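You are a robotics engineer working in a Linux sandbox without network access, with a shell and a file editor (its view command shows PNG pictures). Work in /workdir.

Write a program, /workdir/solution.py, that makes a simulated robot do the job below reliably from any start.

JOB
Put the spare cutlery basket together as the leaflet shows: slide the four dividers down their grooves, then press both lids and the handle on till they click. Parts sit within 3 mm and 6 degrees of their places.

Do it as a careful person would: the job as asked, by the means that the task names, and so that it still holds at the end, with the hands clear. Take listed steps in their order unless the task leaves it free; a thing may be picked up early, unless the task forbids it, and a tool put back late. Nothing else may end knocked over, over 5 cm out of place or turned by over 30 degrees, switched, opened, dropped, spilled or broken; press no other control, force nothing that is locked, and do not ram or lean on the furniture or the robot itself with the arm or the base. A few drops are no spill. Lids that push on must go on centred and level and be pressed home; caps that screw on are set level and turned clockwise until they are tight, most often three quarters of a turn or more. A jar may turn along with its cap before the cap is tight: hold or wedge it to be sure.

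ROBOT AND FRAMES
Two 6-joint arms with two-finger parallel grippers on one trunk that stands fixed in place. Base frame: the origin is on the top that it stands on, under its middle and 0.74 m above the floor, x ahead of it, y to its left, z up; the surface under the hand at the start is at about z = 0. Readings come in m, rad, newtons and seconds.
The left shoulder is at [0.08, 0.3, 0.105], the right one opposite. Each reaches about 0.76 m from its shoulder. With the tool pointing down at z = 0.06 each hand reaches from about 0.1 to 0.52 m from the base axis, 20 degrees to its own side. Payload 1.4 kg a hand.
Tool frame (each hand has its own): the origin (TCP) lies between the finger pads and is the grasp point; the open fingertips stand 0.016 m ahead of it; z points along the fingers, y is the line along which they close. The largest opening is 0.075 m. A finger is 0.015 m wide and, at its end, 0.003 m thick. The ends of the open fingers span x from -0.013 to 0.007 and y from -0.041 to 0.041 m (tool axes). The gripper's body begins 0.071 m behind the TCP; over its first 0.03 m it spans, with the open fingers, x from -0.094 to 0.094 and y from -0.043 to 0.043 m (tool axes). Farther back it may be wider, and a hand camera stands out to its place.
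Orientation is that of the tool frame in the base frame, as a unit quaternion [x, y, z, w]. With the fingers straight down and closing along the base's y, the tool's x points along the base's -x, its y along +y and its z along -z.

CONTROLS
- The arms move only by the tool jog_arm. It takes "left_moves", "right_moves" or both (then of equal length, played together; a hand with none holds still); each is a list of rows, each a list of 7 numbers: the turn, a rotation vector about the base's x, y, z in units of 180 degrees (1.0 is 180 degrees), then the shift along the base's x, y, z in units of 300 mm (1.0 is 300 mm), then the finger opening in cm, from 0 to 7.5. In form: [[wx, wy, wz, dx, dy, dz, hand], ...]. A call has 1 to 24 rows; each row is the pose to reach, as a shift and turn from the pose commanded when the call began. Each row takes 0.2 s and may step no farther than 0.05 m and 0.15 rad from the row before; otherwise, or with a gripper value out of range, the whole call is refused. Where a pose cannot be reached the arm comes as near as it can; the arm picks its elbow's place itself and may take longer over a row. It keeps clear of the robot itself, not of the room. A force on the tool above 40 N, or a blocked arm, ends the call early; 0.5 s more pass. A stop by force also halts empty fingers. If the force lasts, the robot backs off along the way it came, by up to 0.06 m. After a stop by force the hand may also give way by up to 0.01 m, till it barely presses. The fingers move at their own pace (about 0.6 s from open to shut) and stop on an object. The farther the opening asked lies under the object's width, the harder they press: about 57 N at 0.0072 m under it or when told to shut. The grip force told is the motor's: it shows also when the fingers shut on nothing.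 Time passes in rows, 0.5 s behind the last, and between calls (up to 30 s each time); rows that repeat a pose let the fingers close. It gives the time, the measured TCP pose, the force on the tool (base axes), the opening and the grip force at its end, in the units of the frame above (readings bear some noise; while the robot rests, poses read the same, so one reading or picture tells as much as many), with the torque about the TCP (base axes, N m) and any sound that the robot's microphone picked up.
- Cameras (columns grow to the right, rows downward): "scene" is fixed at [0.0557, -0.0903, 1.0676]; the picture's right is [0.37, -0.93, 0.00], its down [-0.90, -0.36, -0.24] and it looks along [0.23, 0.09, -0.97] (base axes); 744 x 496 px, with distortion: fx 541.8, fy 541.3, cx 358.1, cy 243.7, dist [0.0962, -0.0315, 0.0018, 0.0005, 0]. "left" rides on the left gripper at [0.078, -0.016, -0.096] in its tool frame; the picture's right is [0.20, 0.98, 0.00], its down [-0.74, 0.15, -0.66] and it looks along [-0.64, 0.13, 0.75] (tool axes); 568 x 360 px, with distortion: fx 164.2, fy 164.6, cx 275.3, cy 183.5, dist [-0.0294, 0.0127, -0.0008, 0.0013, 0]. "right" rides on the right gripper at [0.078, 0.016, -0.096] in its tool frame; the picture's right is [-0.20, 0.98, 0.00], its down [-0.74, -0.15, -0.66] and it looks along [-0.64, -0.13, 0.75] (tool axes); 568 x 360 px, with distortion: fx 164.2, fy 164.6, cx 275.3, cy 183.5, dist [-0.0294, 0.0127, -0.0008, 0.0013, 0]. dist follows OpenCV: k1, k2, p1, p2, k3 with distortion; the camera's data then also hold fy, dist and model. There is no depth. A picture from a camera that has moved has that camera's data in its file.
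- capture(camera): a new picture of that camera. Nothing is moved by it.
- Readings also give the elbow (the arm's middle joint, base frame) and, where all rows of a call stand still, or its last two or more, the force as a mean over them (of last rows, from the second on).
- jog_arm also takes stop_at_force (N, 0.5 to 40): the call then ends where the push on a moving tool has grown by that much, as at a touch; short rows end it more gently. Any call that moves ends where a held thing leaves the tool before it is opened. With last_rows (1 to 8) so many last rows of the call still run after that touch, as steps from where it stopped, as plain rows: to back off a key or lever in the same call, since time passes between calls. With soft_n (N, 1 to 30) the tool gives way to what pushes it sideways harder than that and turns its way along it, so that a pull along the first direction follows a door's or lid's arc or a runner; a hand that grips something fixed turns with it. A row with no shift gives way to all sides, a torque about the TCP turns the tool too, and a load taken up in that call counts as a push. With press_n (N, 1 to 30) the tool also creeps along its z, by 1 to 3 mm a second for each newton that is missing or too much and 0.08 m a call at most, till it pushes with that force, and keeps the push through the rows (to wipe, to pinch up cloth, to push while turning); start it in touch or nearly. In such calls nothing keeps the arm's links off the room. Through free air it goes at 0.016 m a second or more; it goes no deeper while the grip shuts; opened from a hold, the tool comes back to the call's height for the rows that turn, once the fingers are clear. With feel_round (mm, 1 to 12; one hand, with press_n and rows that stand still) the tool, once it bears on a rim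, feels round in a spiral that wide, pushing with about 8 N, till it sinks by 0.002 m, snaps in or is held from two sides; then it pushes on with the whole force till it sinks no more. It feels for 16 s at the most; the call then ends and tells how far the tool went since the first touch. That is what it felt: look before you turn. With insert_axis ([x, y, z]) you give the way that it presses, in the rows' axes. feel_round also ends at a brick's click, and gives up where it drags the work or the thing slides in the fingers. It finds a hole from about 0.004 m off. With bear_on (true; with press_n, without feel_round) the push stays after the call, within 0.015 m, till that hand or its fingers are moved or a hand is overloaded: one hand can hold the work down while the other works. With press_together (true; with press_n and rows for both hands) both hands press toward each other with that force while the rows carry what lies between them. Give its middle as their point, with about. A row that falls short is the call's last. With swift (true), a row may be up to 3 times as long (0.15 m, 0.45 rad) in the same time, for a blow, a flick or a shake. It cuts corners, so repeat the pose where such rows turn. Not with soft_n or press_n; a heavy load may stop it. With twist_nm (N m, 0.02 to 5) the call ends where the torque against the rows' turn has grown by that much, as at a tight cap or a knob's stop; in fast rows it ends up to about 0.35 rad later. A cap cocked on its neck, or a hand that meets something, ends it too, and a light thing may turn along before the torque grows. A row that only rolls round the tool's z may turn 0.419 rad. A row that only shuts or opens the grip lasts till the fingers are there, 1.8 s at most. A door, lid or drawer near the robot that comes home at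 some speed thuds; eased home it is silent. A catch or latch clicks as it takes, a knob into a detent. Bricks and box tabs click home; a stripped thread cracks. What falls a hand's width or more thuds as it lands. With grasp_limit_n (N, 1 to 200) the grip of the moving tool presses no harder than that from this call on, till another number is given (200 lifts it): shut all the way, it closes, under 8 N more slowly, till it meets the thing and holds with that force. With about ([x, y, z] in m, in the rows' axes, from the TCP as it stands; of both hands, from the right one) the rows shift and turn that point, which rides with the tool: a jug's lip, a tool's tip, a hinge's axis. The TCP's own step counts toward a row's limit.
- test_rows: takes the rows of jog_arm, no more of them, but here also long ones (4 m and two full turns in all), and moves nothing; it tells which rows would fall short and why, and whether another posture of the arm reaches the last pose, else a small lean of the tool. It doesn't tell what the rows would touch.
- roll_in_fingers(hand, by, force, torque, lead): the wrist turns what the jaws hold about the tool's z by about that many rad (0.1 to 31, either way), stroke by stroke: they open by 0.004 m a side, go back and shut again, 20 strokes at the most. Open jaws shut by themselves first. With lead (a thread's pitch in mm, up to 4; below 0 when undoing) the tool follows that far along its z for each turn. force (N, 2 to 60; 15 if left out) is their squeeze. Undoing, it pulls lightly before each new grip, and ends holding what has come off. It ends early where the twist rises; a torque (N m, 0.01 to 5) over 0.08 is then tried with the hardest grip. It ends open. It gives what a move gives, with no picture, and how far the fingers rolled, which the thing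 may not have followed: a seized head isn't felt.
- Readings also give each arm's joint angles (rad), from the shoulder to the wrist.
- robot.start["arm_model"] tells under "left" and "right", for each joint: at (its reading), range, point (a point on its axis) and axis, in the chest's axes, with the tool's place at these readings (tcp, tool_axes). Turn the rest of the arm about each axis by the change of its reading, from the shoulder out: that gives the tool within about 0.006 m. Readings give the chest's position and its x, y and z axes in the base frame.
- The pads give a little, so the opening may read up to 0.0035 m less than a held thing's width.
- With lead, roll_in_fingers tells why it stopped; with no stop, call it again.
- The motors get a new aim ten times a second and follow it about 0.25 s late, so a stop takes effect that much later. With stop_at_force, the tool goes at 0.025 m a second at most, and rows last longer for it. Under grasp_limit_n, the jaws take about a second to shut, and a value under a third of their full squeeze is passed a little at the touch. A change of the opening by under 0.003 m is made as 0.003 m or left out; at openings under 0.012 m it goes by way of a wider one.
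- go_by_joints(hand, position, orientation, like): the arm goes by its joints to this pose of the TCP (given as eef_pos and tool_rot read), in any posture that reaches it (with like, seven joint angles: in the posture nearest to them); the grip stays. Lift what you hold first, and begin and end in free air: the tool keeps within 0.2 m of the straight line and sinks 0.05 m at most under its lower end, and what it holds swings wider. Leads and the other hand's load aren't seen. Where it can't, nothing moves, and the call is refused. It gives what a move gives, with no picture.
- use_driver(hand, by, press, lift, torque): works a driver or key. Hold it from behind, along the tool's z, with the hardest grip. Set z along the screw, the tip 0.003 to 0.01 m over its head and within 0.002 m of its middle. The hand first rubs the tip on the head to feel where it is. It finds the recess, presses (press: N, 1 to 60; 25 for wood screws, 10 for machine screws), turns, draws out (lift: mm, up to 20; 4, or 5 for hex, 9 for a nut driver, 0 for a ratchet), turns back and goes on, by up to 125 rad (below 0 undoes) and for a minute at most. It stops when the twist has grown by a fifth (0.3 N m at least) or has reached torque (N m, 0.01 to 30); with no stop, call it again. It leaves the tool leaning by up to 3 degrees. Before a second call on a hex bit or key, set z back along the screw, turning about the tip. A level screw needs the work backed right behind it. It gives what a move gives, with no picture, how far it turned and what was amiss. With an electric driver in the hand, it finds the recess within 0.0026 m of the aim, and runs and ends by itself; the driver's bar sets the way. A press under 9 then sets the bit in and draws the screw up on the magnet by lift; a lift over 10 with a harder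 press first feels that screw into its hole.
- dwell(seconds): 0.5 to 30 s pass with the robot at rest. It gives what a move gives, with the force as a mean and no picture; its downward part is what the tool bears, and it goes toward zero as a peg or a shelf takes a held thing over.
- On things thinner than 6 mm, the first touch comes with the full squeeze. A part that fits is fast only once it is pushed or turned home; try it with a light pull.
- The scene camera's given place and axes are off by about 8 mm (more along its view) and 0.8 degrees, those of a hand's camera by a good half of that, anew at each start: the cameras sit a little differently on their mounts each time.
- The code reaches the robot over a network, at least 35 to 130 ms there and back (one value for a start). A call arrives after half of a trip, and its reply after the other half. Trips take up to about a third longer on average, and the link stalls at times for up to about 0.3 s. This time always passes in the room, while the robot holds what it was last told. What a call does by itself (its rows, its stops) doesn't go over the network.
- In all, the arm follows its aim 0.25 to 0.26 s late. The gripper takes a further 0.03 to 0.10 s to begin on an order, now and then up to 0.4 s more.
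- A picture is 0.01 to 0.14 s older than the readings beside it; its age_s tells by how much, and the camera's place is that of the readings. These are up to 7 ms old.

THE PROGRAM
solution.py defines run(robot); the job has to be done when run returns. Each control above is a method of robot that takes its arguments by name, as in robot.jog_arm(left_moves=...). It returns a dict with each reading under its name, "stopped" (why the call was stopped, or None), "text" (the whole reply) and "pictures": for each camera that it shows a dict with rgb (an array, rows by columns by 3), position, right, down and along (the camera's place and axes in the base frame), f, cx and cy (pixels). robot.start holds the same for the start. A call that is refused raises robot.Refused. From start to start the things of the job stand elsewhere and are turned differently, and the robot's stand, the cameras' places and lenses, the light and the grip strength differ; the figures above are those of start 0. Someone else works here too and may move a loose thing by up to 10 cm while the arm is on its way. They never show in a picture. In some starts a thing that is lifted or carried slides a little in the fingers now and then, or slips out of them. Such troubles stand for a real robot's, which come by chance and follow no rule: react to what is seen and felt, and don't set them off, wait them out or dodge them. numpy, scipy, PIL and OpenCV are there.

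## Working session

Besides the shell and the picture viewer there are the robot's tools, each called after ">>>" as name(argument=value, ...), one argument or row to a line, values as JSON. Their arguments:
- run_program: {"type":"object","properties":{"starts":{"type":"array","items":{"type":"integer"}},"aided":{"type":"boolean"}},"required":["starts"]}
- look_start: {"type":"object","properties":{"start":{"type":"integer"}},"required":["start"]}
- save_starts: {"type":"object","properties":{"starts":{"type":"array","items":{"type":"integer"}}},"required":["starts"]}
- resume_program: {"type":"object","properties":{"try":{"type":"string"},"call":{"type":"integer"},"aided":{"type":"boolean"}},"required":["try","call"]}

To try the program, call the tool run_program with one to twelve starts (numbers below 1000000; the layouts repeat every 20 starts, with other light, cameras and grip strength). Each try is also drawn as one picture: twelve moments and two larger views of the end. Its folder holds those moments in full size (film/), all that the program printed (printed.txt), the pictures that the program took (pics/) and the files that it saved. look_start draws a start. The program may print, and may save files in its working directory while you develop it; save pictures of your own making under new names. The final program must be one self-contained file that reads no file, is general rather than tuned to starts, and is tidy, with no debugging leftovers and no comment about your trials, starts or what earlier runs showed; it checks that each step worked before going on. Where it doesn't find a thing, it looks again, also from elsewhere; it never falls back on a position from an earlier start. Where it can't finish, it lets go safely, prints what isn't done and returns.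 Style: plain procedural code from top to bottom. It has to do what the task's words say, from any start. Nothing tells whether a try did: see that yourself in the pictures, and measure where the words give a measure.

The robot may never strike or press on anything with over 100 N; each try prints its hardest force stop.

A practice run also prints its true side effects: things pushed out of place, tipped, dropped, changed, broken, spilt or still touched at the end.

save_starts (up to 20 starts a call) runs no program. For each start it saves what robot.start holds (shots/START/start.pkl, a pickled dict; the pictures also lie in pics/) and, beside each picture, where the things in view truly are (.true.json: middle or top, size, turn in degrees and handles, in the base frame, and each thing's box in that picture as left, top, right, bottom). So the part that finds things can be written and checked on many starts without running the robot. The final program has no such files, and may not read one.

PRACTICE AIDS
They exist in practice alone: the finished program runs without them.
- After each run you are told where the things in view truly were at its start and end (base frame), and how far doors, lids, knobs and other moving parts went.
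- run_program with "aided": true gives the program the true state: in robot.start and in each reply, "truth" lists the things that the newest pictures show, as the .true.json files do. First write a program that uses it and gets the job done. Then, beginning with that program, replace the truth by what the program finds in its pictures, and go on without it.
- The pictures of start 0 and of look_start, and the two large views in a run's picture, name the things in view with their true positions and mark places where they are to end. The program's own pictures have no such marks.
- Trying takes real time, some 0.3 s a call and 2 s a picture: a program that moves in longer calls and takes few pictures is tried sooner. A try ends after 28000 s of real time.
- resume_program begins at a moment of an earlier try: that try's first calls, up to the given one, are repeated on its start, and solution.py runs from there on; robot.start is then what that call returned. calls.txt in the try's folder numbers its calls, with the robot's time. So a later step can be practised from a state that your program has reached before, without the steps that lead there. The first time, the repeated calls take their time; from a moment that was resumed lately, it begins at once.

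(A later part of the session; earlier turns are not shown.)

View /workdir/v/a.png

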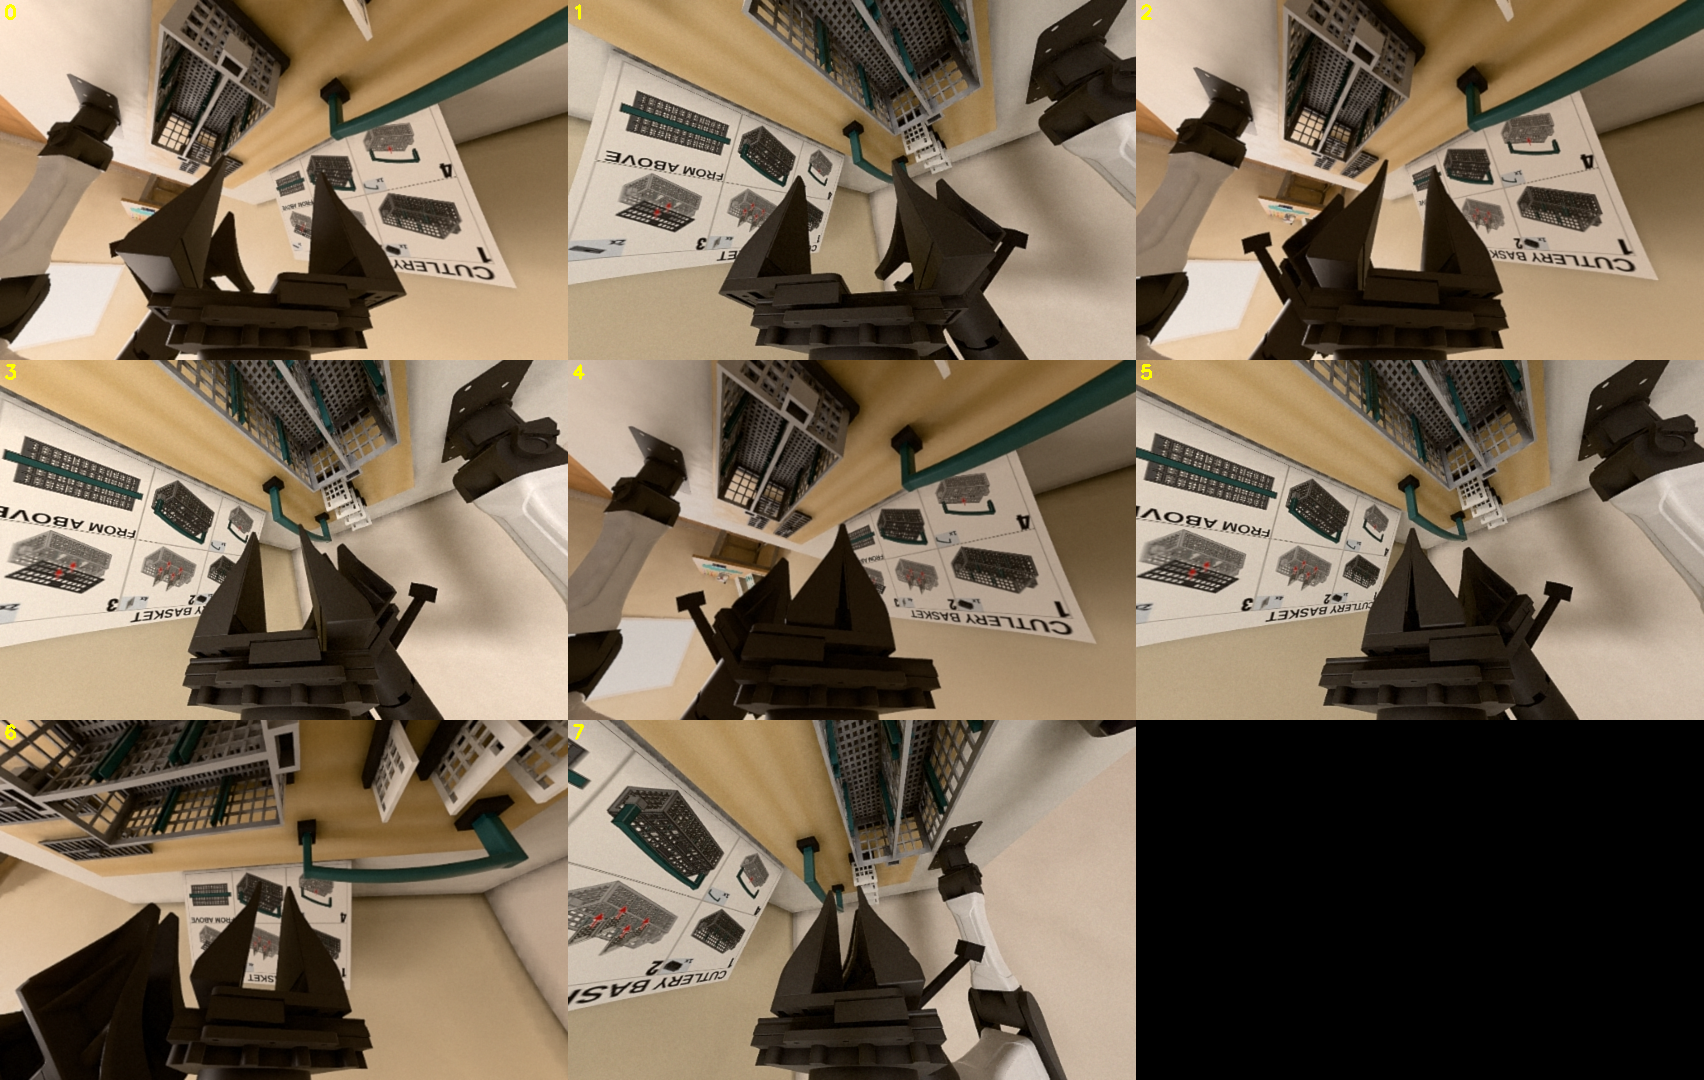

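```bash
cd /workdir && ls && cat vis.py && cat models.py
```

```text
T0.pkl
T1.pkl
T2.pkl
T3.pkl
T4.pkl
T5.pkl
T6.pkl
T7.pkl
body.py
camutil.py
devlib.py
fit0.py
fit1.py
fit2.py
fit3.py
fitp.py
kin.py
models.py
pics
pnp0.py
prof.py
rect1.py
rect2.py
runs
sheet.py
shots
solution.py
start0
v
vis.py
zoom.py
import cv2
import numpy as np
from scipy.spatial.transform import Rotation

np.seterr(divide="ignore", invalid="ignore")
MM = 0.001
TILE = 14


def pose(p=(0, 0, 0), rot=None):
    T = np.eye(4)
    T[:3, 3] = p
    if rot is not None:
        T[:3, :3] = rot
    return T


def turn(w):
    return Rotation.from_rotvec(w).as_matrix()


def rotvec(R):
    return Rotation.from_matrix(R).as_rotvec()


def inv(T):
    return pose(-T[:3, :3].T @ T[:3, 3], T[:3, :3].T)


def nudge(T, d):
    """T shifted by d[:3] and turned by d[3:], both in its own axes."""
    return T @ pose(d[:3], turn(d[3:]))


def gap(A, B):
    """The nudge that takes pose A to pose B."""
    D = inv(A) @ B
    return np.r_[D[:3, 3], rotvec(D[:3, :3])]


def apply(T, X):
    return np.asarray(X, float) @ T[:3, :3].T + T[:3, 3]


def box(stuff, x, y, z, holes=None, cuts=()):
    """A block (mm). holes: (axis, edges, edges) of a lattice; cuts: (normal, point) of bevels."""
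    lo, hi = np.sort(np.array([x, y, z], float), axis=1).T * MM
    corners = np.array([[(lo, hi)[(n >> k) & 1][k] for k in range(3)] for n in range(8)])
    if holes:
        holes = (holes[0], np.float32(holes[1]) * MM, np.float32(holes[2]) * MM)
    cuts = [(np.array(n) / np.linalg.norm(n), np.array(p) * MM) for n, p in cuts]
    return dict(stuff=stuff, lo=lo, hi=hi, corners=corners, holes=holes, cuts=cuts)


def lattice(first, last, count, bar):
    """Edges of `count` holes between two limits, parted by bars."""
    lines = np.linspace(first, last, count + 1)
    return np.r_[first, np.ravel(lines[1:-1, None] + [-bar / 2, bar / 2]), last]


EDGES = np.array([(n, n | k) for n in range(8) for k in (1, 2, 4) if not n & k])


def pixel_span(corners, u, v):
    """Rows and columns of the ray grid that a block (corners in camera axes) may cover."""
    near = 0.01
    if corners[:, 2].max() <= near:
        return None
    if corners[:, 2].min() < near:
        a, b = corners[EDGES[:, 0]], corners[EDGES[:, 1]]
        cross = (a[:, 2] < near) != (b[:, 2] < near)
        a, b = a[cross], b[cross]
        corners = np.vstack([corners[corners[:, 2] >= near],
                             a + (b - a) * ((near - a[:, 2]) / (b[:, 2] - a[:, 2]))[:, None]])
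    x, y = corners[:, 0] / corners[:, 2], corners[:, 1] / corners[:, 2]
    x0, x1 = np.searchsorted(u, [x.min(), x.max()])
    y0, y1 = np.searchsorted(v, [y.min(), y.max()])
    return (slice(y0, y1), slice(x0, x1)) if x1 > x0 and y1 > y0 else None


def render(u, v, bodies):
    """Ray-casts bodies [(blocks, pose in the camera)]: face label, depth and body number per ray."""
    depth = np.full((len(v), len(u)), 9, np.float32)
    label = np.zeros(depth.shape, np.int16)
    owner = np.full(depth.shape, -1, np.int8)
    for number, (blocks, T) in enumerate(bodies):
        R = np.float32(T[:3, :3].T)
        eye = np.float32(-R @ T[:3, 3])
        for b in blocks:
            span = pixel_span(apply(T, b["corners"]), u, v)
            if span is None:
                continue
            ray = [R[k, 0] * u[None, span[1]] + (R[k, 1] * v[span[0], None] + R[k, 2] + np.float32(1e-7))
                   for k in range(3)]
            ends = [(np.float32(b["lo"][k] - eye[k]) / ray[k], np.float32(b["hi"][k] - eye[k]) / ray[k])
                    for k in range(3)]
            enter = [np.minimum(*e) for e in ends]
            t = np.maximum(np.maximum(enter[0], enter[1]), enter[2])
            leave = np.minimum(np.minimum(np.maximum(*ends[0]), np.maximum(*ends[1])), np.maximum(*ends[2]))
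            hit = np.nonzero((t < leave) & (t > 0) & (t < depth[span]))
            if not len(hit[0]):
                continue
            t, leave, ray = t[hit], leave[hit], np.array([r[hit] for r in ray])
            axis = (t == enter[1][hit]) + 2 * ((t == enter[2][hit]) & (t != enter[1][hit]))
            if b["holes"]:
                inside = axis == b["holes"][0]
                walls = []
                across = [k for k in range(3) if k != b["holes"][0]]
                for k, edges in zip(across, b["holes"][1:]):
                    cell = np.searchsorted(edges, eye[k] + t * ray[k])
                    inside &= cell % 2 == 1
                    walls.append((edges[np.clip(cell - (ray[k] < 0), 0, len(edges) - 1)] - eye[k]) / ray[k])
                t = np.where(inside, np.minimum(*walls), t)
                axis = np.where(inside, np.where(walls[0] < walls[1], *across), axis)
            face = 2 * axis + (np.take_along_axis(ray, axis[None], 0)[0] < 0)
            for normal, point in b["cuts"]:
                slope = np.float32(normal) @ ray
                cut = np.float32(normal @ (point - eye)) / slope
                main = np.argmax(np.abs(normal))
                face = np.where((slope < 0) & (cut > t), 2 * main + (normal[main] > 0), face)
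                t = np.where(slope < 0, np.maximum(t, cut), t)
                leave = np.where(slope > 0, np.minimum(leave, cut), leave)
            seen = (t < leave) & (t < depth[span][hit])
            hit = hit[0][seen], hit[1][seen]
            depth[span][hit] = t[seen]
            label[span][hit] = 6 * b["stuff"] + face[seen]
            owner[span][hit] = number
    return label, depth, owner


def straighten(pic):
    """A picture as an ideal pinhole view, with the camera's pose as the robot reads it."""
    K = np.array([[pic["f"], 0, pic["cx"]], [0, pic.get("fy", pic["f"]), pic["cy"]], [0, 0, 1.0]])
    size = pic["rgb"].shape[1::-1]
    mx, my = cv2.initUndistortRectifyMap(K, np.array(pic.get("dist", np.zeros(5)), float), None, K, size, cv2.CV_32F)
    image = cv2.remap(np.float32(pic["rgb"]), mx, my, cv2.INTER_CUBIC, borderMode=cv2.BORDER_REPLICATE)
    valid = (mx > 0) & (my > 0) & (mx < size[0] - 1) & (my < size[1] - 1)
    axes = Rotation.from_matrix(np.array([pic["right"], pic["down"], pic["along"]]).T).as_matrix()
    return dict(image=image, valid=valid, K=K, read=pose(pic["position"], axes))


def project(view, X):
    """Pixels of points given in the camera's axes."""
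    return X[..., :2] / np.maximum(X[..., 2:], 1e-3) * np.diag(view["K"])[:2] + view["K"][:2, 2]


def tiles(a):
    h, w = a.shape[0] // TILE, a.shape[1] // TILE
    return a.reshape(h, TILE, w, TILE, -1).swapaxes(1, 2).reshape(h * w, TILE * TILE, -1)


def coverage(view, window, shrink, fine, bodies, names=None):
    """How much of each pixel of the window each kind of face covers, with depth and owner."""
    x0, y0, w, h = window
    K = view["K"]
    u = np.float32((x0 - 0.5 + (np.arange(w * fine) + 0.5) * shrink / fine - K[0, 2]) / K[0, 0])
    v = np.float32((y0 - 0.5 + (np.arange(h * fine) + 0.5) * shrink / fine - K[1, 2]) / K[1, 1])
    label, depth, owner = render(u, v, bodies)
    if names is None:
        names = np.nonzero(np.bincount(label.ravel()))[0]
    cover = np.stack([cv2.resize(cv2.compare(label, int(n), cv2.CMP_EQ), (w, h), interpolation=cv2.INTER_AREA)
                      for n in names], -1)
    blur = 0.85 if shrink == 1 else 0.8
    cover = cv2.GaussianBlur(np.float32(cover) / 255, (0, 0), blur).reshape(h, w, -1)
    # An edge moves with the nearer of the two surfaces that meet at it.
    key = np.float32(np.floor(depth * 1e4) * 32 + owner + 1)
    key = cv2.erode(key, np.ones((2 * fine + 1, 2 * fine + 1), np.uint8))[fine // 2::fine, fine // 2::fine]
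    rays = np.stack(np.broadcast_arrays(u.reshape(w, fine).mean(1)[None], v.reshape(h, fine).mean(1)[:, None], np.float32(1)), -1)
    return cover, names, rays * (key // 32 * 1e-4)[..., None], np.int8(key % 32 - 1)


def window_round(view, bodies, shrink):
    """The part of the picture, in whole tiles of shrunken pixels, that holds the bodies."""
    H, W = view["valid"].shape
    K = view["K"]
    u, v = (np.arange(W) - K[0, 2]) / K[0, 0], (np.arange(H) - K[1, 2]) / K[1, 1]
    spans = [s for blocks, T in bodies for b in blocks if (s := pixel_span(apply(T, b["corners"]), u, v))]
    if not spans:
        return None
    out, step = [], TILE * shrink
    for k, size in ((1, W), (0, H)):
        lo = max(0, min(s[k].start for s in spans) - 4 * shrink)
        hi = min(size, max(s[k].stop for s in spans) + 4 * shrink)
        count = min(-(-(hi - lo) // step), size // step)
        out.append((min(lo, size - count * step), count * TILE))
    return out[0][0], out[1][0], out[0][1], out[1][1]


def compare(view, bodies, wanted, shrink, fine=2, extra=None):
    """Compares a picture with the rendered bodies. Each tile gets its own face colours.
    Returns the normal equations for nudges of the wanted bodies and how well each one fits."""
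    window = window_round(view, [bodies[n] for n in wanted], shrink)
    size = 6 * len(wanted)
    if window is None:
        return np.zeros((size, size)), np.zeros(size), np.zeros((len(wanted), 2))
    x0, y0, w, h = window
    crop = np.s_[y0:y0 + h * shrink, x0:x0 + w * shrink]
    image = cv2.resize(view["image"][crop], (w, h), interpolation=cv2.INTER_AREA)
    image = cv2.GaussianBlur(image, (0, 0), 0.5 if shrink == 1 else 0.8)
    valid = cv2.resize(np.float32(view["valid"][crop]), (w, h), interpolation=cv2.INTER_AREA) > 0.9
    cover, names, points, owner = coverage(view, window, shrink, fine, bodies)
    mine = np.isin(owner, wanted) & valid
    use = (cv2.dilate(np.uint8(mine), np.ones((5, 5), np.uint8)) > 0) & valid
    busy = tiles(mine).sum((1, 2)) > 6
    if not busy.any():
        return np.zeros((size, size)), np.zeros(size), np.zeros((len(wanted), 2))
    slopes = [tiles(cv2.Sobel(cover, -1, *d, ksize=1, scale=0.5).reshape(cover.shape))[busy] for d in ((1, 0), (0, 1))]
    use, image, points, owner = (tiles(a)[busy] for a in (use, image, points, owner))
    cover, image = tiles(cover)[busy] * use, image * use
    gram = cover.swapaxes(1, 2) @ cover
    moment = cover.swapaxes(1, 2) @ image
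    eye = np.eye(len(names), dtype=np.float32)
    usual = np.linalg.solve(gram.sum(0) + eye, moment.sum(0) + image.sum((0, 1)) / use.sum())
    stiff = 0.3 if shrink == 1 else 2.0
    solver = np.linalg.inv(gram + stiff * eye)
    colours = solver @ (moment + stiff * usual)
    rest = image - cover @ colours
    K = view["K"]
    gx, gy = (s @ colours * use * np.float32(K[k, k] / shrink) for k, s in enumerate(slopes))
    z = points[..., 2:]
    moves = []
    for n in wanted:
        T = np.float32(bodies[n][1])
        for k in range(6):
            d = np.broadcast_to(T[:3, k], points.shape) if k < 3 else np.cross(T[:3, k - 3], points - T[:3, 3])
            flow = (d[..., :2] - points[..., :2] / z * d[..., 2:]) / z * (owner == n)
            moves.append(-(gx * flow[..., :1] + gy * flow[..., 1:]))
    if extra:
        moves += extra(window, names, busy, colours, use)
    jac = np.stack(moves, -1)
    count = jac.shape[-1]
    flat = jac.reshape(len(jac), TILE * TILE, -1)
    jac = (flat - cover @ (solver @ (cover.swapaxes(1, 2) @ flat))).reshape(jac.shape)
    square = (rest ** 2).mean(2, keepdims=True)
    noise = square.sum(1, keepdims=True) / use.sum(1, keepdims=True) + 6
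    weight = np.sqrt(1 / (noise + square / 3))
    jac = np.float64((jac * weight[..., None]).reshape(-1, count))
    # Agreement: the correlation of the picture's edges with the rendered ones, body by body.
    real = [tiles(cv2.Sobel(cv2.GaussianBlur(cv2.resize(view["image"][crop], (w, h), interpolation=cv2.INTER_AREA),
                                             (0, 0), 0.5), -1, *d, ksize=1, scale=0.5))[busy] for d in ((1, 0), (0, 1))]
    drawn = [s @ colours for s in slopes]
    fits = []
    for n in wanted:
        m = use * (owner == n)
        both, one, other = (sum((a * b * m).sum((1, 2)) for a, b in zip(p, q))
                            for p, q in ((real, drawn), (real, real), (drawn, drawn)))
        area = m.sum((1, 2))
        fits.append(((both / np.sqrt(one * other + 1e-3) * area).sum() / (area.sum() + 1e-6), area.sum() * shrink ** 2))
    if 'debug' in view:
        out = np.zeros((len(busy), TILE * TILE, 3), np.float32); out[busy] = cover @ colours
        view['debug'] = (window, out.reshape(h // TILE, w // TILE, TILE, TILE, 3).swapaxes(1, 2).reshape(h, w, 3))
    return jac.T @ jac, jac.T @ (rest * weight).ravel(), np.array(fits)
from vis import *
GREY,TEAL,BLACK,WOOD,WHITE,SLATE,GREEN,SKIN=range(1,9)
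P=dict(W=56,L=105,H=90,t=3,mid=2,hy=97,bar=2,z0=12,z1=82,hbar=2.1,fz0=0,fz1=4,fy=103.4,fx=54.1,fbar=3.05,ex=45,
 sa=11.5,sL=122,sz=63.6,sha=8.35,shy0=108.2,shy1=118.8,g=36,gw=2.5,rt=3.1,rd=5,rz=82,rc=6,rtop=1,mhy=97,mz0=9,mz1=85,flo=3.8,
 bx=64.4,by=113.4,bz=13.8,by0=75.3)
def shell(p):
    W,L,H,t=p['W'],p['L'],p['H'],p['t']
    rows=lattice(p['z0'],p['z1'],4,p['hbar']); cols=lattice(-p['hy'],p['hy'],15,p['bar'])
    B=[box(GREY,(-p['mid'],p['mid']),(-L+t,L-t),(p['fz0'],H),(0,lattice(-p['mhy'],p['mhy'],15,p['bar']),lattice(p['mz0'],p['mz1'],4,p['hbar']))),
       box(GREY,(-W+t,W-t),(-L+t,L-t),(p['flo'],p['fz1']),(2,lattice(-p['fx'],p['fx'],15,p['fbar']),lattice(-p['fy'],p['fy'],29,p['fbar'])))]
    for s in(-1,1):
        B+=[box(GREY,(s*W,s*(W-t)),(-L,L),(p['fz0'],H),(0,cols,rows)),
            box(GREY,(-W+t,W-t),(s*L,s*(L-t)),(p['fz0'],H),(1,lattice(-p['ex'],p['ex'],7,p['bar']),rows)),
            box(GREY,(-p['sa'],p['sa']),(s*L,s*p['sL']),(p['sz'],H),(2,[-p['sha'],p['sha']],sorted([s*p['shy0'],s*p['shy1']])))]
        for x0,x1 in((s*p['mid'],s*(p['mid']+p['rd'])),(s*(W-t),s*(W-t-p['rd']))):
            for g in(-p['g'],p['g']):
                for e in(-1,1):
                    B.append(box(TEAL,(x0,x1),(g+e*p['gw'],g+e*(p['gw']+p['rt'])),(p['fz1'],p['rz']),cuts=[((0,-e*p['rc'],p['rt']-p['rtop']),(0,g+e*p['gw'],p['rz']-p['rc']))]))
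        B.append(box(BLACK,(-p['bx'],p['bx']),(s*(L+.5),s*p['by']),(0,p['bz'])))
        for e in(-1,1):
            B.append(box(BLACK,(e*(W+.5),e*p['bx']),(s*p['by0'],s*(L+.5)),(0,p['bz'])))
    return B
def board(p): return [box(WOOD,(-90,230),(-430,430),(-22,0))]
P.update(dw=24.5,dh=78,dt=2,dhx=18.5,dz0=6,dz1=72,dbar=2.4,dhbar=2.4,dpx=14.5,dpz=60,dpt=2.05,
  stx=28,st0=2.6,st1=8,stz=18,hsx=19,hsy=13,hsz=16,
  lL=103,lW=27,lz0=8,lz1=12,lhy=99,lhx=23,lbar=3,ly0=93,ly1=101,lpx=24,tl=16,tw=3,tz=26,
  hy_=113.5,hlx=9,hly=6,hz=102,hsag=13,hth=11,hbw=9,hlz=91,hpz=20,hpx=8,hpy=5)
def divider(p):
    return [box(WHITE,(-p['dw'],p['dw']),(-p['dt'],p['dt']),(0,p['dh']),(1,lattice(-p['dhx'],p['dhx'],4,p['dbar']),lattice(p['dz0'],p['dz1'],5,p['dhbar']))),
            box(WHITE,(-p['dpx'],p['dpx']),(-p['dpt'],p['dpt']),(p['dpz'],p['dz1']))]
def lid(p):
    return [box(SLATE,(-p['lW'],p['lW']),(-p['lL'],p['lL']),(p['lz0'],p['lz1']),(2,lattice(-p['lhx'],p['lhx'],2,p['lbar']),lattice(-p['lhy'],p['lhy'],13,p['lbar']))),
            box(SLATE,(-p['tw'],p['tw']),(-p['tl'],p['tl']),(p['lz1'],p['tz']))]+[box(SKIN,(-p['lpx'],p['lpx']),(s*p['ly0'],s*p['ly1']),(0,p['lz0'])) for s in(-1,1)]
def handle(p):
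    B=[]
    for s in(-1,1):
        B.append(box(GREEN,(-p['hlx'],p['hlx']),(s*p['hy_']-p['hly'],s*p['hy_']+p['hly']),(p['hpz'],p['hlz'])))
        B.append(box(GREEN,(-p['hpx'],p['hpx']),(s*p['hy_']-p['hpy'],s*p['hy_']+p['hpy']),(0,p['hpz'])))
    ys=np.linspace(-p['hy_'],p['hy_'],11);zs=p['hz']-p['hsag']*(ys/p['hy_'])**2
    for y0,y1,z0,z1 in zip(ys,ys[1:],zs,zs[1:]):
        n=np.array([0,z0-z1,y1-y0])
        B.append(box(GREEN,(-p['hbw'],p['hbw']),(y0,y1),(min(z0,z1)-p['hth']-1,max(z0,z1)+1),cuts=[(n,(0,y0,z0)),(-n,(0,y0,z0-p['hth']))]))
    return B
def stands(p):
    B=[box(BLACK,(50-p['stx'],50+p['stx']),(y+s*p['st0'],y+s*p['st1']),(0,p['stz'])) for y in(200,255,310,365) for s in(-1,1)]
    return B+[box(BLACK,(145-p['hsx'],145+p['hsx']),(240+s*p['hy_']-p['hsy'],240+s*p['hy_']+p['hsy']),(0,p['hsz'])) for s in(-1,1)]
```

```bash
cd /workdir && cat kin.py devlib.py body.py fit0.py fit3.py sheet.py zoom.py; cat shots/4/pics/*scene*.true.json | head -c 5000
```

```text
import numpy as np
from scipy.spatial.transform import Rotation as Rot
DOWN=np.array([[-1,0,0],[0,1,0],[0,0,-1.]])
def rv(v): return Rot.from_rotvec(v).as_matrix()
def RR(yaw,pitch=0,roll=0):
    # pitch>0 : fingers lean forward (away from camera side)
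    return Rot.from_euler('z',yaw,degrees=True).as_matrix()@Rot.from_euler('y',-pitch,degrees=True).as_matrix()@Rot.from_euler('x',roll,degrees=True).as_matrix()@DOWN
J=[0,1,3,4,5,6]
class Arm:
    def __init__(s,st,h):
        m=st['arm_model'][h]; c=np.array(st['chest position'])
        s.at=np.array(m['at'])[J]; s.rng=np.array(m['range'])[J]; s.pt=np.array(m['point'])[J]+c; s.ax=np.array(m['axis'])[J]
        s.ax/=np.linalg.norm(s.ax,axis=1)[:,None]
        s.tcp=np.array(m['tcp'])+c; s.R=Rot.from_matrix(np.array(m['tool_axes']).T).as_matrix()
    def fk(s,q):
        R=np.eye(3);t=np.zeros(3);A=[];P=[]
        for i in range(6):
            A.append(R@s.ax[i]);P.append(R@s.pt[i]+t)
            Ri=rv(s.ax[i]*(q[i]-s.at[i]))
            t=t+R@(s.pt[i]-Ri@s.pt[i]);R=R@Ri
        p=R@s.tcp+t
        A=np.array(A);P=np.array(P)
        return p,R@s.R,np.vstack([np.cross(A,p-P).T,A.T])
    def ik(s,p,R,q=None):
        q=s.at.copy() if q is None else q.copy()
        for it in range(60):
            p1,R1,Jm=s.fk(q)
            e=np.r_[p-p1,Rot.from_matrix(R@R1.T).as_rotvec()]
            if np.abs(e).max()<1e-5: break
            d=np.linalg.solve(Jm.T@Jm+1e-5*np.eye(6),Jm.T@e)
            q+=d*min(1,0.3/np.abs(d).max())
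        m=np.minimum(q-s.rng[:,0],s.rng[:,1]-q)
        return q,(m.min() if np.abs(e).max()<1e-3 else -9)
import numpy as np, pickle
from scipy.spatial.transform import Rotation as Rot
DOWN=np.array([[-1,0,0],[0,1,0],[0,0,-1.]])
def rv(v): return Rot.from_rotvec(v).as_matrix()
def RR(yaw,pitch=0,roll=0):
    # pitch>0 : fingers lean forward (away from camera side)
    return Rot.from_euler('z',yaw,degrees=True).as_matrix()@Rot.from_euler('y',-pitch,degrees=True).as_matrix()@Rot.from_euler('x',roll,degrees=True).as_matrix()@DOWN
J=[0,1,3,4,5,6]
class Arm:
    def __init__(s,st,h):
        m=st['arm_model'][h]; c=np.array(st['chest position'])
        s.at=np.array(m['at'])[J]; s.rng=np.array(m['range'])[J]; s.pt=np.array(m['point'])[J]+c; s.ax=np.array(m['axis'])[J]
        s.ax/=np.linalg.norm(s.ax,axis=1)[:,None]
        s.tcp=np.array(m['tcp'])+c; s.R=Rot.from_matrix(np.array(m['tool_axes']).T).as_matrix()
    def fk(s,q):
        R=np.eye(3);t=np.zeros(3);A=[];P=[]
        for i in range(6):
            A.append(R@s.ax[i]);P.append(R@s.pt[i]+t)
            Ri=rv(s.ax[i]*(q[i]-s.at[i]))
            t=t+R@(s.pt[i]-Ri@s.pt[i]);R=R@Ri
        p=R@s.tcp+t
        A=np.array(A);P=np.array(P)
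        return p,R@s.R,np.vstack([np.cross(A,p-P).T,A.T])
    def ik(s,p,R,q=None):
        q=s.at.copy() if q is None else q.copy()
        for it in range(60):
            p1,R1,Jm=s.fk(q)
            e=np.r_[p-p1,Rot.from_matrix(R@R1.T).as_rotvec()]
            if np.abs(e).max()<1e-5: break
            d=np.linalg.solve(Jm.T@Jm+1e-5*np.eye(6),Jm.T@e)
            q+=d*min(1,0.3/np.abs(d).max())
        m=np.minimum(q-s.rng[:,0],s.rng[:,1]-q)
        return q,(m.min() if np.abs(e).max()<1e-3 else -9)
class Dev:
    def __init__(s,robot):
        s.robot=robot; st=robot.start; s.r=st
        s.A={h:Arm(st,h) for h in('left','right')}
        s.cmd={h:s.meas(h) for h in('left','right')}
        s.g={h:7.5 for h in('left','right')}
        s.log=[]
    def meas(s,h): return [np.array(s.r[h+'_eef_pos']),Rot.from_quat(s.r[h+'_tool_rot']).as_matrix()]
    def move(s,h,p,R,g=None,hold=2,step=0.025,rstep=0.1,**kw):
        if g is not None: s.g[h]=g
        p=np.array(p,float)
        while True:
            p0,R0=s.cmd[h]; dp=p-p0; w=Rot.from_matrix(R@R0.T).as_rotvec()
            n=int(max(1,np.ceil(np.linalg.norm(dp)/step),np.ceil(np.linalg.norm(w)/rstep)))
            m=min(n,24-hold)
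            q=np.array(s.r[h+'_joint angles'])[J]
            for k in range(1,n+1):
                q,mg=s.A[h].ik(p0+dp*k/n,rv(w*k/n)@R0,q)
                if mg<0.02: raise RuntimeError(f'unreachable {h} {p} {k}/{n} {q}')
            rows=[list(w*k/n/np.pi)+list(dp*k/n/0.3)+[s.g[h]] for k in range(1,m+1)]
            rows+= [rows[-1]]*hold
            s.r=r=s.robot.jog_arm(**{h+'_moves':rows},**kw)
            s.cmd[h]=[p0+dp*m/n,rv(w*m/n)@R0]
            if 'out of reach' in r['text'] or r['stopped']:
                print(r['text']); s.cmd[h]=s.meas(h); break
            if m==n: break
        e=Rot.from_matrix(s.meas(h)[1]@R.T).as_rotvec(degrees=True)
        print(h,np.round(p,3),'err mm',np.round((s.meas(h)[0]-p)*1e3,1),'deg',np.round(e,1),r['stopped'],r[h+'_contact_force'],r[h+'_finger_gap'],r[h+'_grip_force'],r.get('sound',''))
        return r
    def shot(s,h):
        c=s.robot.capture(camera=h)
        s.log.append(dict(h=h,r={k:v for k,v in s.r.items() if k!='pictures'},pic=c['pictures'][h],truth=c.get('truth'),cmd=s.cmd.get(h)))
        return c['pictures'][h]
    def save(s): pickle.dump(s.log,open('log.pkl','wb'))
def run(robot):
    d=Dev(robot)
    t=robot.start['truth']
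    t=t['things'] if isinstance(t,dict) else t
    S=np.array([x['centre'] for x in t if x['name']=='basket shell'][0]);S[2]=0
    rec=[]
    def note(h,tag): rec.append((tag,h,d.cmd[h],{k:v for k,v in d.r.items() if k not in('pictures','truth')}))
    try:
        for h in ('left','right'):
            p,R=d.cmd[h]; d.move(h,[p[0],p[1],0.145],RR(0,8)); d.move(h,[p[0],p[1],0.2],RR(0,25))
        # fingers against the table, seen by both cameras
        d.move('left',[0.3,0.1,0.22],RR(-60,30)); d.move('right',[0.3,-0.02,0.22],RR(60,30))
        for g in (7.5,3.5,0):
            d.move('left',*d.cmd['left'],g=g,hold=4);d.move('right',*d.cmd['right'],g=g,hold=4); d.shot('left');d.shot('right')
        d.move('left',[0.3,0.06,0.19],RR(0,30),g=2); d.move('right',[0.3,-0.02,0.2],RR(90,30),g=2); d.shot('left');d.shot('right')
        d.move('left',[0.3,0.25,0.2],RR(0,25));
        d.move('right',[0.35,-0.2,0.16],RR(90,10),g=0)
        # small corrections
        p=S+[0.11,-0.13,0.15]
        d.move('right',p,RR(90,10))
        for ax in range(3):
            for s in (1,1,1,1,-1,-1,-1,-1,-1,-1,1,1):
                p=p.copy();p[ax]+=s*0.001; d.move('right',p,RR(90,10),hold=1); note('right','fine')
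        p=S+[0.16,-0.11,0.07]
        d.move('right',p+[0,0,0.06],RR(90,10));d.move('right',p,RR(90,10))
        for z in (0.05,0.045,0.04,0.035,0.03,0.02,0.01,0.0,-0.01,0.01,0.03,0.05):
            p[2]=z; d.move('right',p.copy(),RR(90,10)); note('right','press'); print(d.r['right_wrist_torque'])
        r=robot.jog_arm(right_moves=[[0,0,0,0,0,-0.005/0.3,0]]*15,press_n=20,insert_axis=[0,0,-1]); print(r['text'])
        r=robot.dwell(seconds=0.5);print(r['text'])
        r=robot.jog_arm(right_moves=[[0,0,0,0,0,0.03/0.3,0]]*3); print(r['text'])
        r=robot.jog_arm(right_moves=[[0,0,0,0,0,-k*0.005/0.3,0] for k in range(1,12)],stop_at_force=5); print(r['text'])
        r=robot.jog_arm(right_moves=[[0,0,0,0,0,0.03/0.3,0]]*3); print(r['text'])
    finally: d.save(); pickle.dump(rec,open('rec.pkl','wb'))
import pickle,time,sys
from models import *
from sheet import sheet
np.set_printoptions(precision=2,suppress=True,linewidth=200)
log=pickle.load(open('runs/005_start4/log.pkl','rb'))
S=pose([0.243,-0.015,0.022])
def fmask(view,h):
    m=np.zeros(view['valid'].shape,np.uint8)
    P_={'left':[(226,148),(110,245),(150,360),(380,360),(412,295),(385,220),(322,166),(305,270),(215,285)],'right':[(230,170),(145,290),(180,360),(400,360),(435,255),(325,152),(330,285),(245,270)]}[h]
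    cv2.fillPoly(m,[np.array(P_)],1); view['valid']&=cv2.dilate(m,np.ones((7,7)))==0
def align(view,T,B,levels=(4,4,4,4,2,2,2,2,1,1,1),verbose=False):
    for sh in levels:
        Hm,g,q=compare(view,[(B,T),(board(P),T)],[0],sh,2 if sh<4 else 4)
        d=np.linalg.solve(Hm+np.diag([1e4]*3+[1e2]*3),g); T=nudge(T,d)
        if verbose: print(sh,d[:3]*1e3,np.degrees(d[3:]),q)
    return T,q
if __name__=='__main__':
    T0=pickle.load(open('T0.pkl','rb'))
    B=shell(P);ims=[];out={}
    corr={h:inv(straighten(log[i]['pic'])['read'])@S@T0[i] for h,i in(('left',14),('right',32))}
    for i in [3,5,6,10,11,12,13,14,15,16,17,18,19,29,30,31,32,33]:
        v=straighten(log[i]['pic']);fmask(v,log[i]['h']);v['debug']=1
        T=inv(T0[i]) if i in T0 else inv(v['read']@corr[log[i]['h']])@S
        t=time.time();T,q=align(v,T,B,verbose=i==14);out[i]=T
        d=gap(v['read'],S@inv(T));print(i,q,d[:3]*1e3,np.degrees(d[3:]),time.time()-t)
        (x0,y0,w,h),syn=v['debug'];im=np.zeros_like(v['image']);im[y0:y0+h,x0:x0+w]=syn
        ims.append(np.clip(np.vstack([v['image'][:200],im[:200]]),0,255).astype(np.uint8))
    pickle.dump(out,open('T1.pkl','wb'))
    sheet([ims[k] for k in(0,3,4,7,10,13,14,15,16)],'v/a.png',3)
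from fitp import *
from models import *
from fit0 import log,fmask,S
from sheet import sheet
T1,_=pickle.load(open('T5.pkl','rb'))
views={}
for i in range(len(log)):
    views[i]=straighten(log[i]['pic']);fmask(views[i],log[i]['h'])
def moved(B,d):
    d=np.array(d)*MM;out=[]
    for b in B:
        b=dict(b,lo=b['lo']+d,hi=b['hi']+d,corners=b['corners']+d,cuts=[(n,q+d) for n,q in b['cuts']])
        if b['holes']:
            a=b['holes'][0];k=[j for j in range(3) if j!=a];b['holes']=(a,np.float32(b['holes'][1]+d[k[0]]),np.float32(b['holes'][2]+d[k[1]]))
        out.append(b)
    return out
def mk(p,i,T):
    B=shell(p)+stands(p)+moved(handle(p),(145+p['ox'],240+p['oy'],0))
    for y in(200,255,310,365): B+=moved(divider(p),(50+p['ox'],y+p['oy'],0))
    for x in(35,125): B+=moved(lid(p),(x+p['ox'],-280+p['oy'],0))
    return [(B,T[0]),(board(p),T[0])]
def show(Ts,p,ids,out,rows=200):
    ims=[]
    for i in ids:
        v=dict(views[i],debug=1);compare(v,mk(p,i,Ts[i]),[0],1);(x0,y0,w,h),syn=v['debug'];im=np.zeros_like(v['image']);im[y0:y0+h,x0:x0+w]=syn
        ims.append(np.clip(np.vstack([v['image'][:rows],im[:rows]]),0,255).astype(np.uint8))
    sheet(ims,out,2,ids,1.6)
if __name__=='__main__':
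  p=dict(P,ox=0,oy=0)
  if sys.argv[1]=='a':
    Ts={i:T1[i] for i in(3,4,5,6,8,10,19,20)}
    Ts[9]=[T1[8][0]];Ts[9]=[inv(views[9]['read'])@views[8]['read']@T1[8][0]]
    Ts,p=fit(views,Ts,mk,p,[],[4,4,2,2,2,1,1,1],1.5)
    Ts,p=fit(views,Ts,mk,p,'ox oy dw dh dt dhx dz0 dz1 dbar dhbar dpx dpz stx st0 st1 stz hsx hsy hsz hy_ hlx hly hz hsag hth hbw hlz'.split(),[1]*6,1.5)
    pickle.dump((Ts,p),open('T6.pkl','wb'));show(Ts,p,[4,6,8,9],'v/a.png')
  else:
    Ts={i:T1[i] for i in(25,28,33)}
    for i in (22,23,24,26,27): Ts[i]=[inv(views[i]['read'])@views[25]['read']@T1[25][0]]
    Ts,p=fit(views,Ts,mk,p,[],[4]*6+[2]*5+[1]*3,1.5)
    Ts,p=fit(views,Ts,mk,p,'ox oy lL lW lz0 lz1 lhy lhx lbar ly0 ly1 tl tw tz'.split(),[1]*6,1.5)
    pickle.dump((Ts,p),open('T7.pkl','wb'));show(Ts,p,[23,25,26,33],'v/b.png')
import pickle,sys,numpy as np,cv2
def sheet(ims,out,cols=3,labels=None,scale=1):
    ims=[cv2.resize(i,None,fx=scale,fy=scale,interpolation=cv2.INTER_CUBIC) if scale!=1 else i for i in ims]
    h=max(i.shape[0] for i in ims);w=max(i.shape[1] for i in ims)
    rows=(len(ims)+cols-1)//cols
    W=np.zeros((rows*h,cols*w,3),np.uint8)
    for k,i in enumerate(ims):
        i=np.ascontiguousarray(i).copy()
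        cv2.putText(i,str(labels[k] if labels else k),(4,18),0,0.6,(255,255,0),2)
        W[(k//cols)*h:(k//cols)*h+i.shape[0],(k%cols)*w:(k%cols)*w+i.shape[1]]=i
    cv2.imwrite(out,W[...,::-1])
if __name__=='__main__':
    log=pickle.load(open(sys.argv[1],'rb'));a,b=int(sys.argv[2]),int(sys.argv[3])
    idx=list(range(a,min(b,len(log))))
    sheet([log[i]['pic']['rgb'] for i in idx],sys.argv[4],3,idx)
import pickle,sys,numpy as np,cv2
def zoom(rgb,x0,y0,x1,y1,k,gamma=0.7,tick=20):
    im=cv2.resize(rgb[y0:y1,x0:x1],None,fx=k,fy=k,interpolation=cv2.INTER_CUBIC)
    im=(255*(im/255.)**gamma).astype(np.uint8)
    for x in range((x0//tick+1)*tick,x1,tick):
        X=int((x-x0+.5)*k);cv2.line(im,(X,0),(X,8),(255,255,0));cv2.putText(im,str(x),(X-12,20),0,0.4,(255,255,0),1)
    for y in range((y0//tick+1)*tick,y1,tick):
        Y=int((y-y0+.5)*k);cv2.line(im,(0,Y),(8,Y),(255,255,0));cv2.putText(im,str(y),(10,Y+4),0,0.4,(255,255,0),1)
    return im
if __name__=='__main__':
    log=pickle.load(open(sys.argv[1],'rb'))
    i,x0,y0,x1,y1,k=map(int,sys.argv[2:8])
    cv2.imwrite(sys.argv[8],zoom(log[i]['pic']['rgb'],x0,y0,x1,y1,k)[...,::-1])
{"time_s": 0.0, "things": [{"name": "basket divider", "centre": [0.293, 0.185, 0.061], "size": [0.004, 0.049, 0.078], "yaw": -90.0, "tilt": 0, "foot_top_z": [0.022, 0.1], "box": [211, 232, 225, 272]}, {"name": "basket divider", "centre": [0.293, 0.24, 0.061], "size": [0.004, 0.049, 0.078], "yaw": -90.0, "tilt": 0, "foot_top_z": [0.022, 0.1], "box": [175, 237, 191, 277]}, {"name": "basket divider", "centre": [0.293, 0.295, 0.061], "size": [0.004, 0.049, 0.078], "yaw": -90.0, "tilt": 0, "foot_top_z": [0.022, 0.1], "box": [138, 243, 155, 282]}, {"name": "basket divider", "centre": [0.293, 0.35, 0.061], "size": [0.004, 0.049, 0.078], "yaw": -90.0,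 "tilt": 0, "foot_top_z": [0.022, 0.1], "box": [101, 255, 112, 283]}, {"name": "grid lid", "centre": [0.278, -0.295, 0.035], "size": [0.206, 0.054, 0.026], "yaw": -90.0, "tilt": 0, "foot_top_z": [0.022, 0.048], "box": [452, 200, 563, 249]}, {"name": "grid lid", "centre": [0.368, -0.295, 0.035], "size": [0.206, 0.054, 0.026], "yaw": -90.0, "tilt": 0, "foot_top_z": [0.022, 0.048], "box": [443, 146, 573, 196]}, {"name": "bow handle", "centre": [0.388, 0.225, 0.073], "size": [0.24, 0.019, 0.102], "yaw": -90.0, "tilt": 0, "foot_top_z": [0.022, 0.124], "box": [164, 174, 265, 198]}, {"name": "basket kit board", "centre": [0.313, -0.015, 0.022], "size": [0.86, 0.32, 0.044], "yaw": -90.0, "tilt": 0, "foot_top_z": [0.0, 0.044], "box": [80, 112, 626, 363]}, {"name": "basket shell", "centre": [0.243, -0.015, 0.067], "size": [0.244, 0.112, 0.09], "yaw": -90.0, "tilt": 0, "foot_top_z": [0.022, 0.112], "box": [268, 215, 432, 313]}, {"name": "basket leaflet", "centre": [0.595, -0.005, 0.133], "size": [0.42, 0.193, 0.265], "yaw": -90.0, "tilt": 0, "foot_top_z": [0.0, 0.265], "box": [150, -14, 449, 144]}]}
```

View /workdir/start0/pics/000_scene.png

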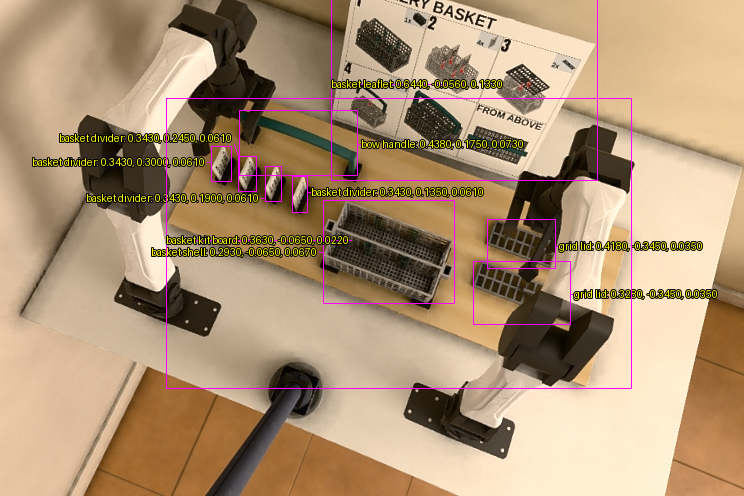

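```bash
cd /workdir && python3 sheet.py runs/005_start4/log.pkl 3 15 v/a.png && python3 sheet.py runs/005_start4/log.pkl 15 34 v/b.png && python3 sheet.py runs/006_start4/log.pkl 0 6 v/c.png; ls runs/*
```

```text
runs/002_start1:
pics

runs/003_start0:
calls.txt
film
film.png
log.pkl
pics
printed.txt
solution.py

runs/004_start4:
calls.txt
film
film.png
log.pkl
pics
printed.txt
solution.py

runs/005_start4:
calls.txt
film
film.png
log.pkl
pics
printed.txt
solution.py

runs/006_start4:
calls.txt
film
film.png
log.pkl
pics
printed.txt
rec.pkl
solution.py
```

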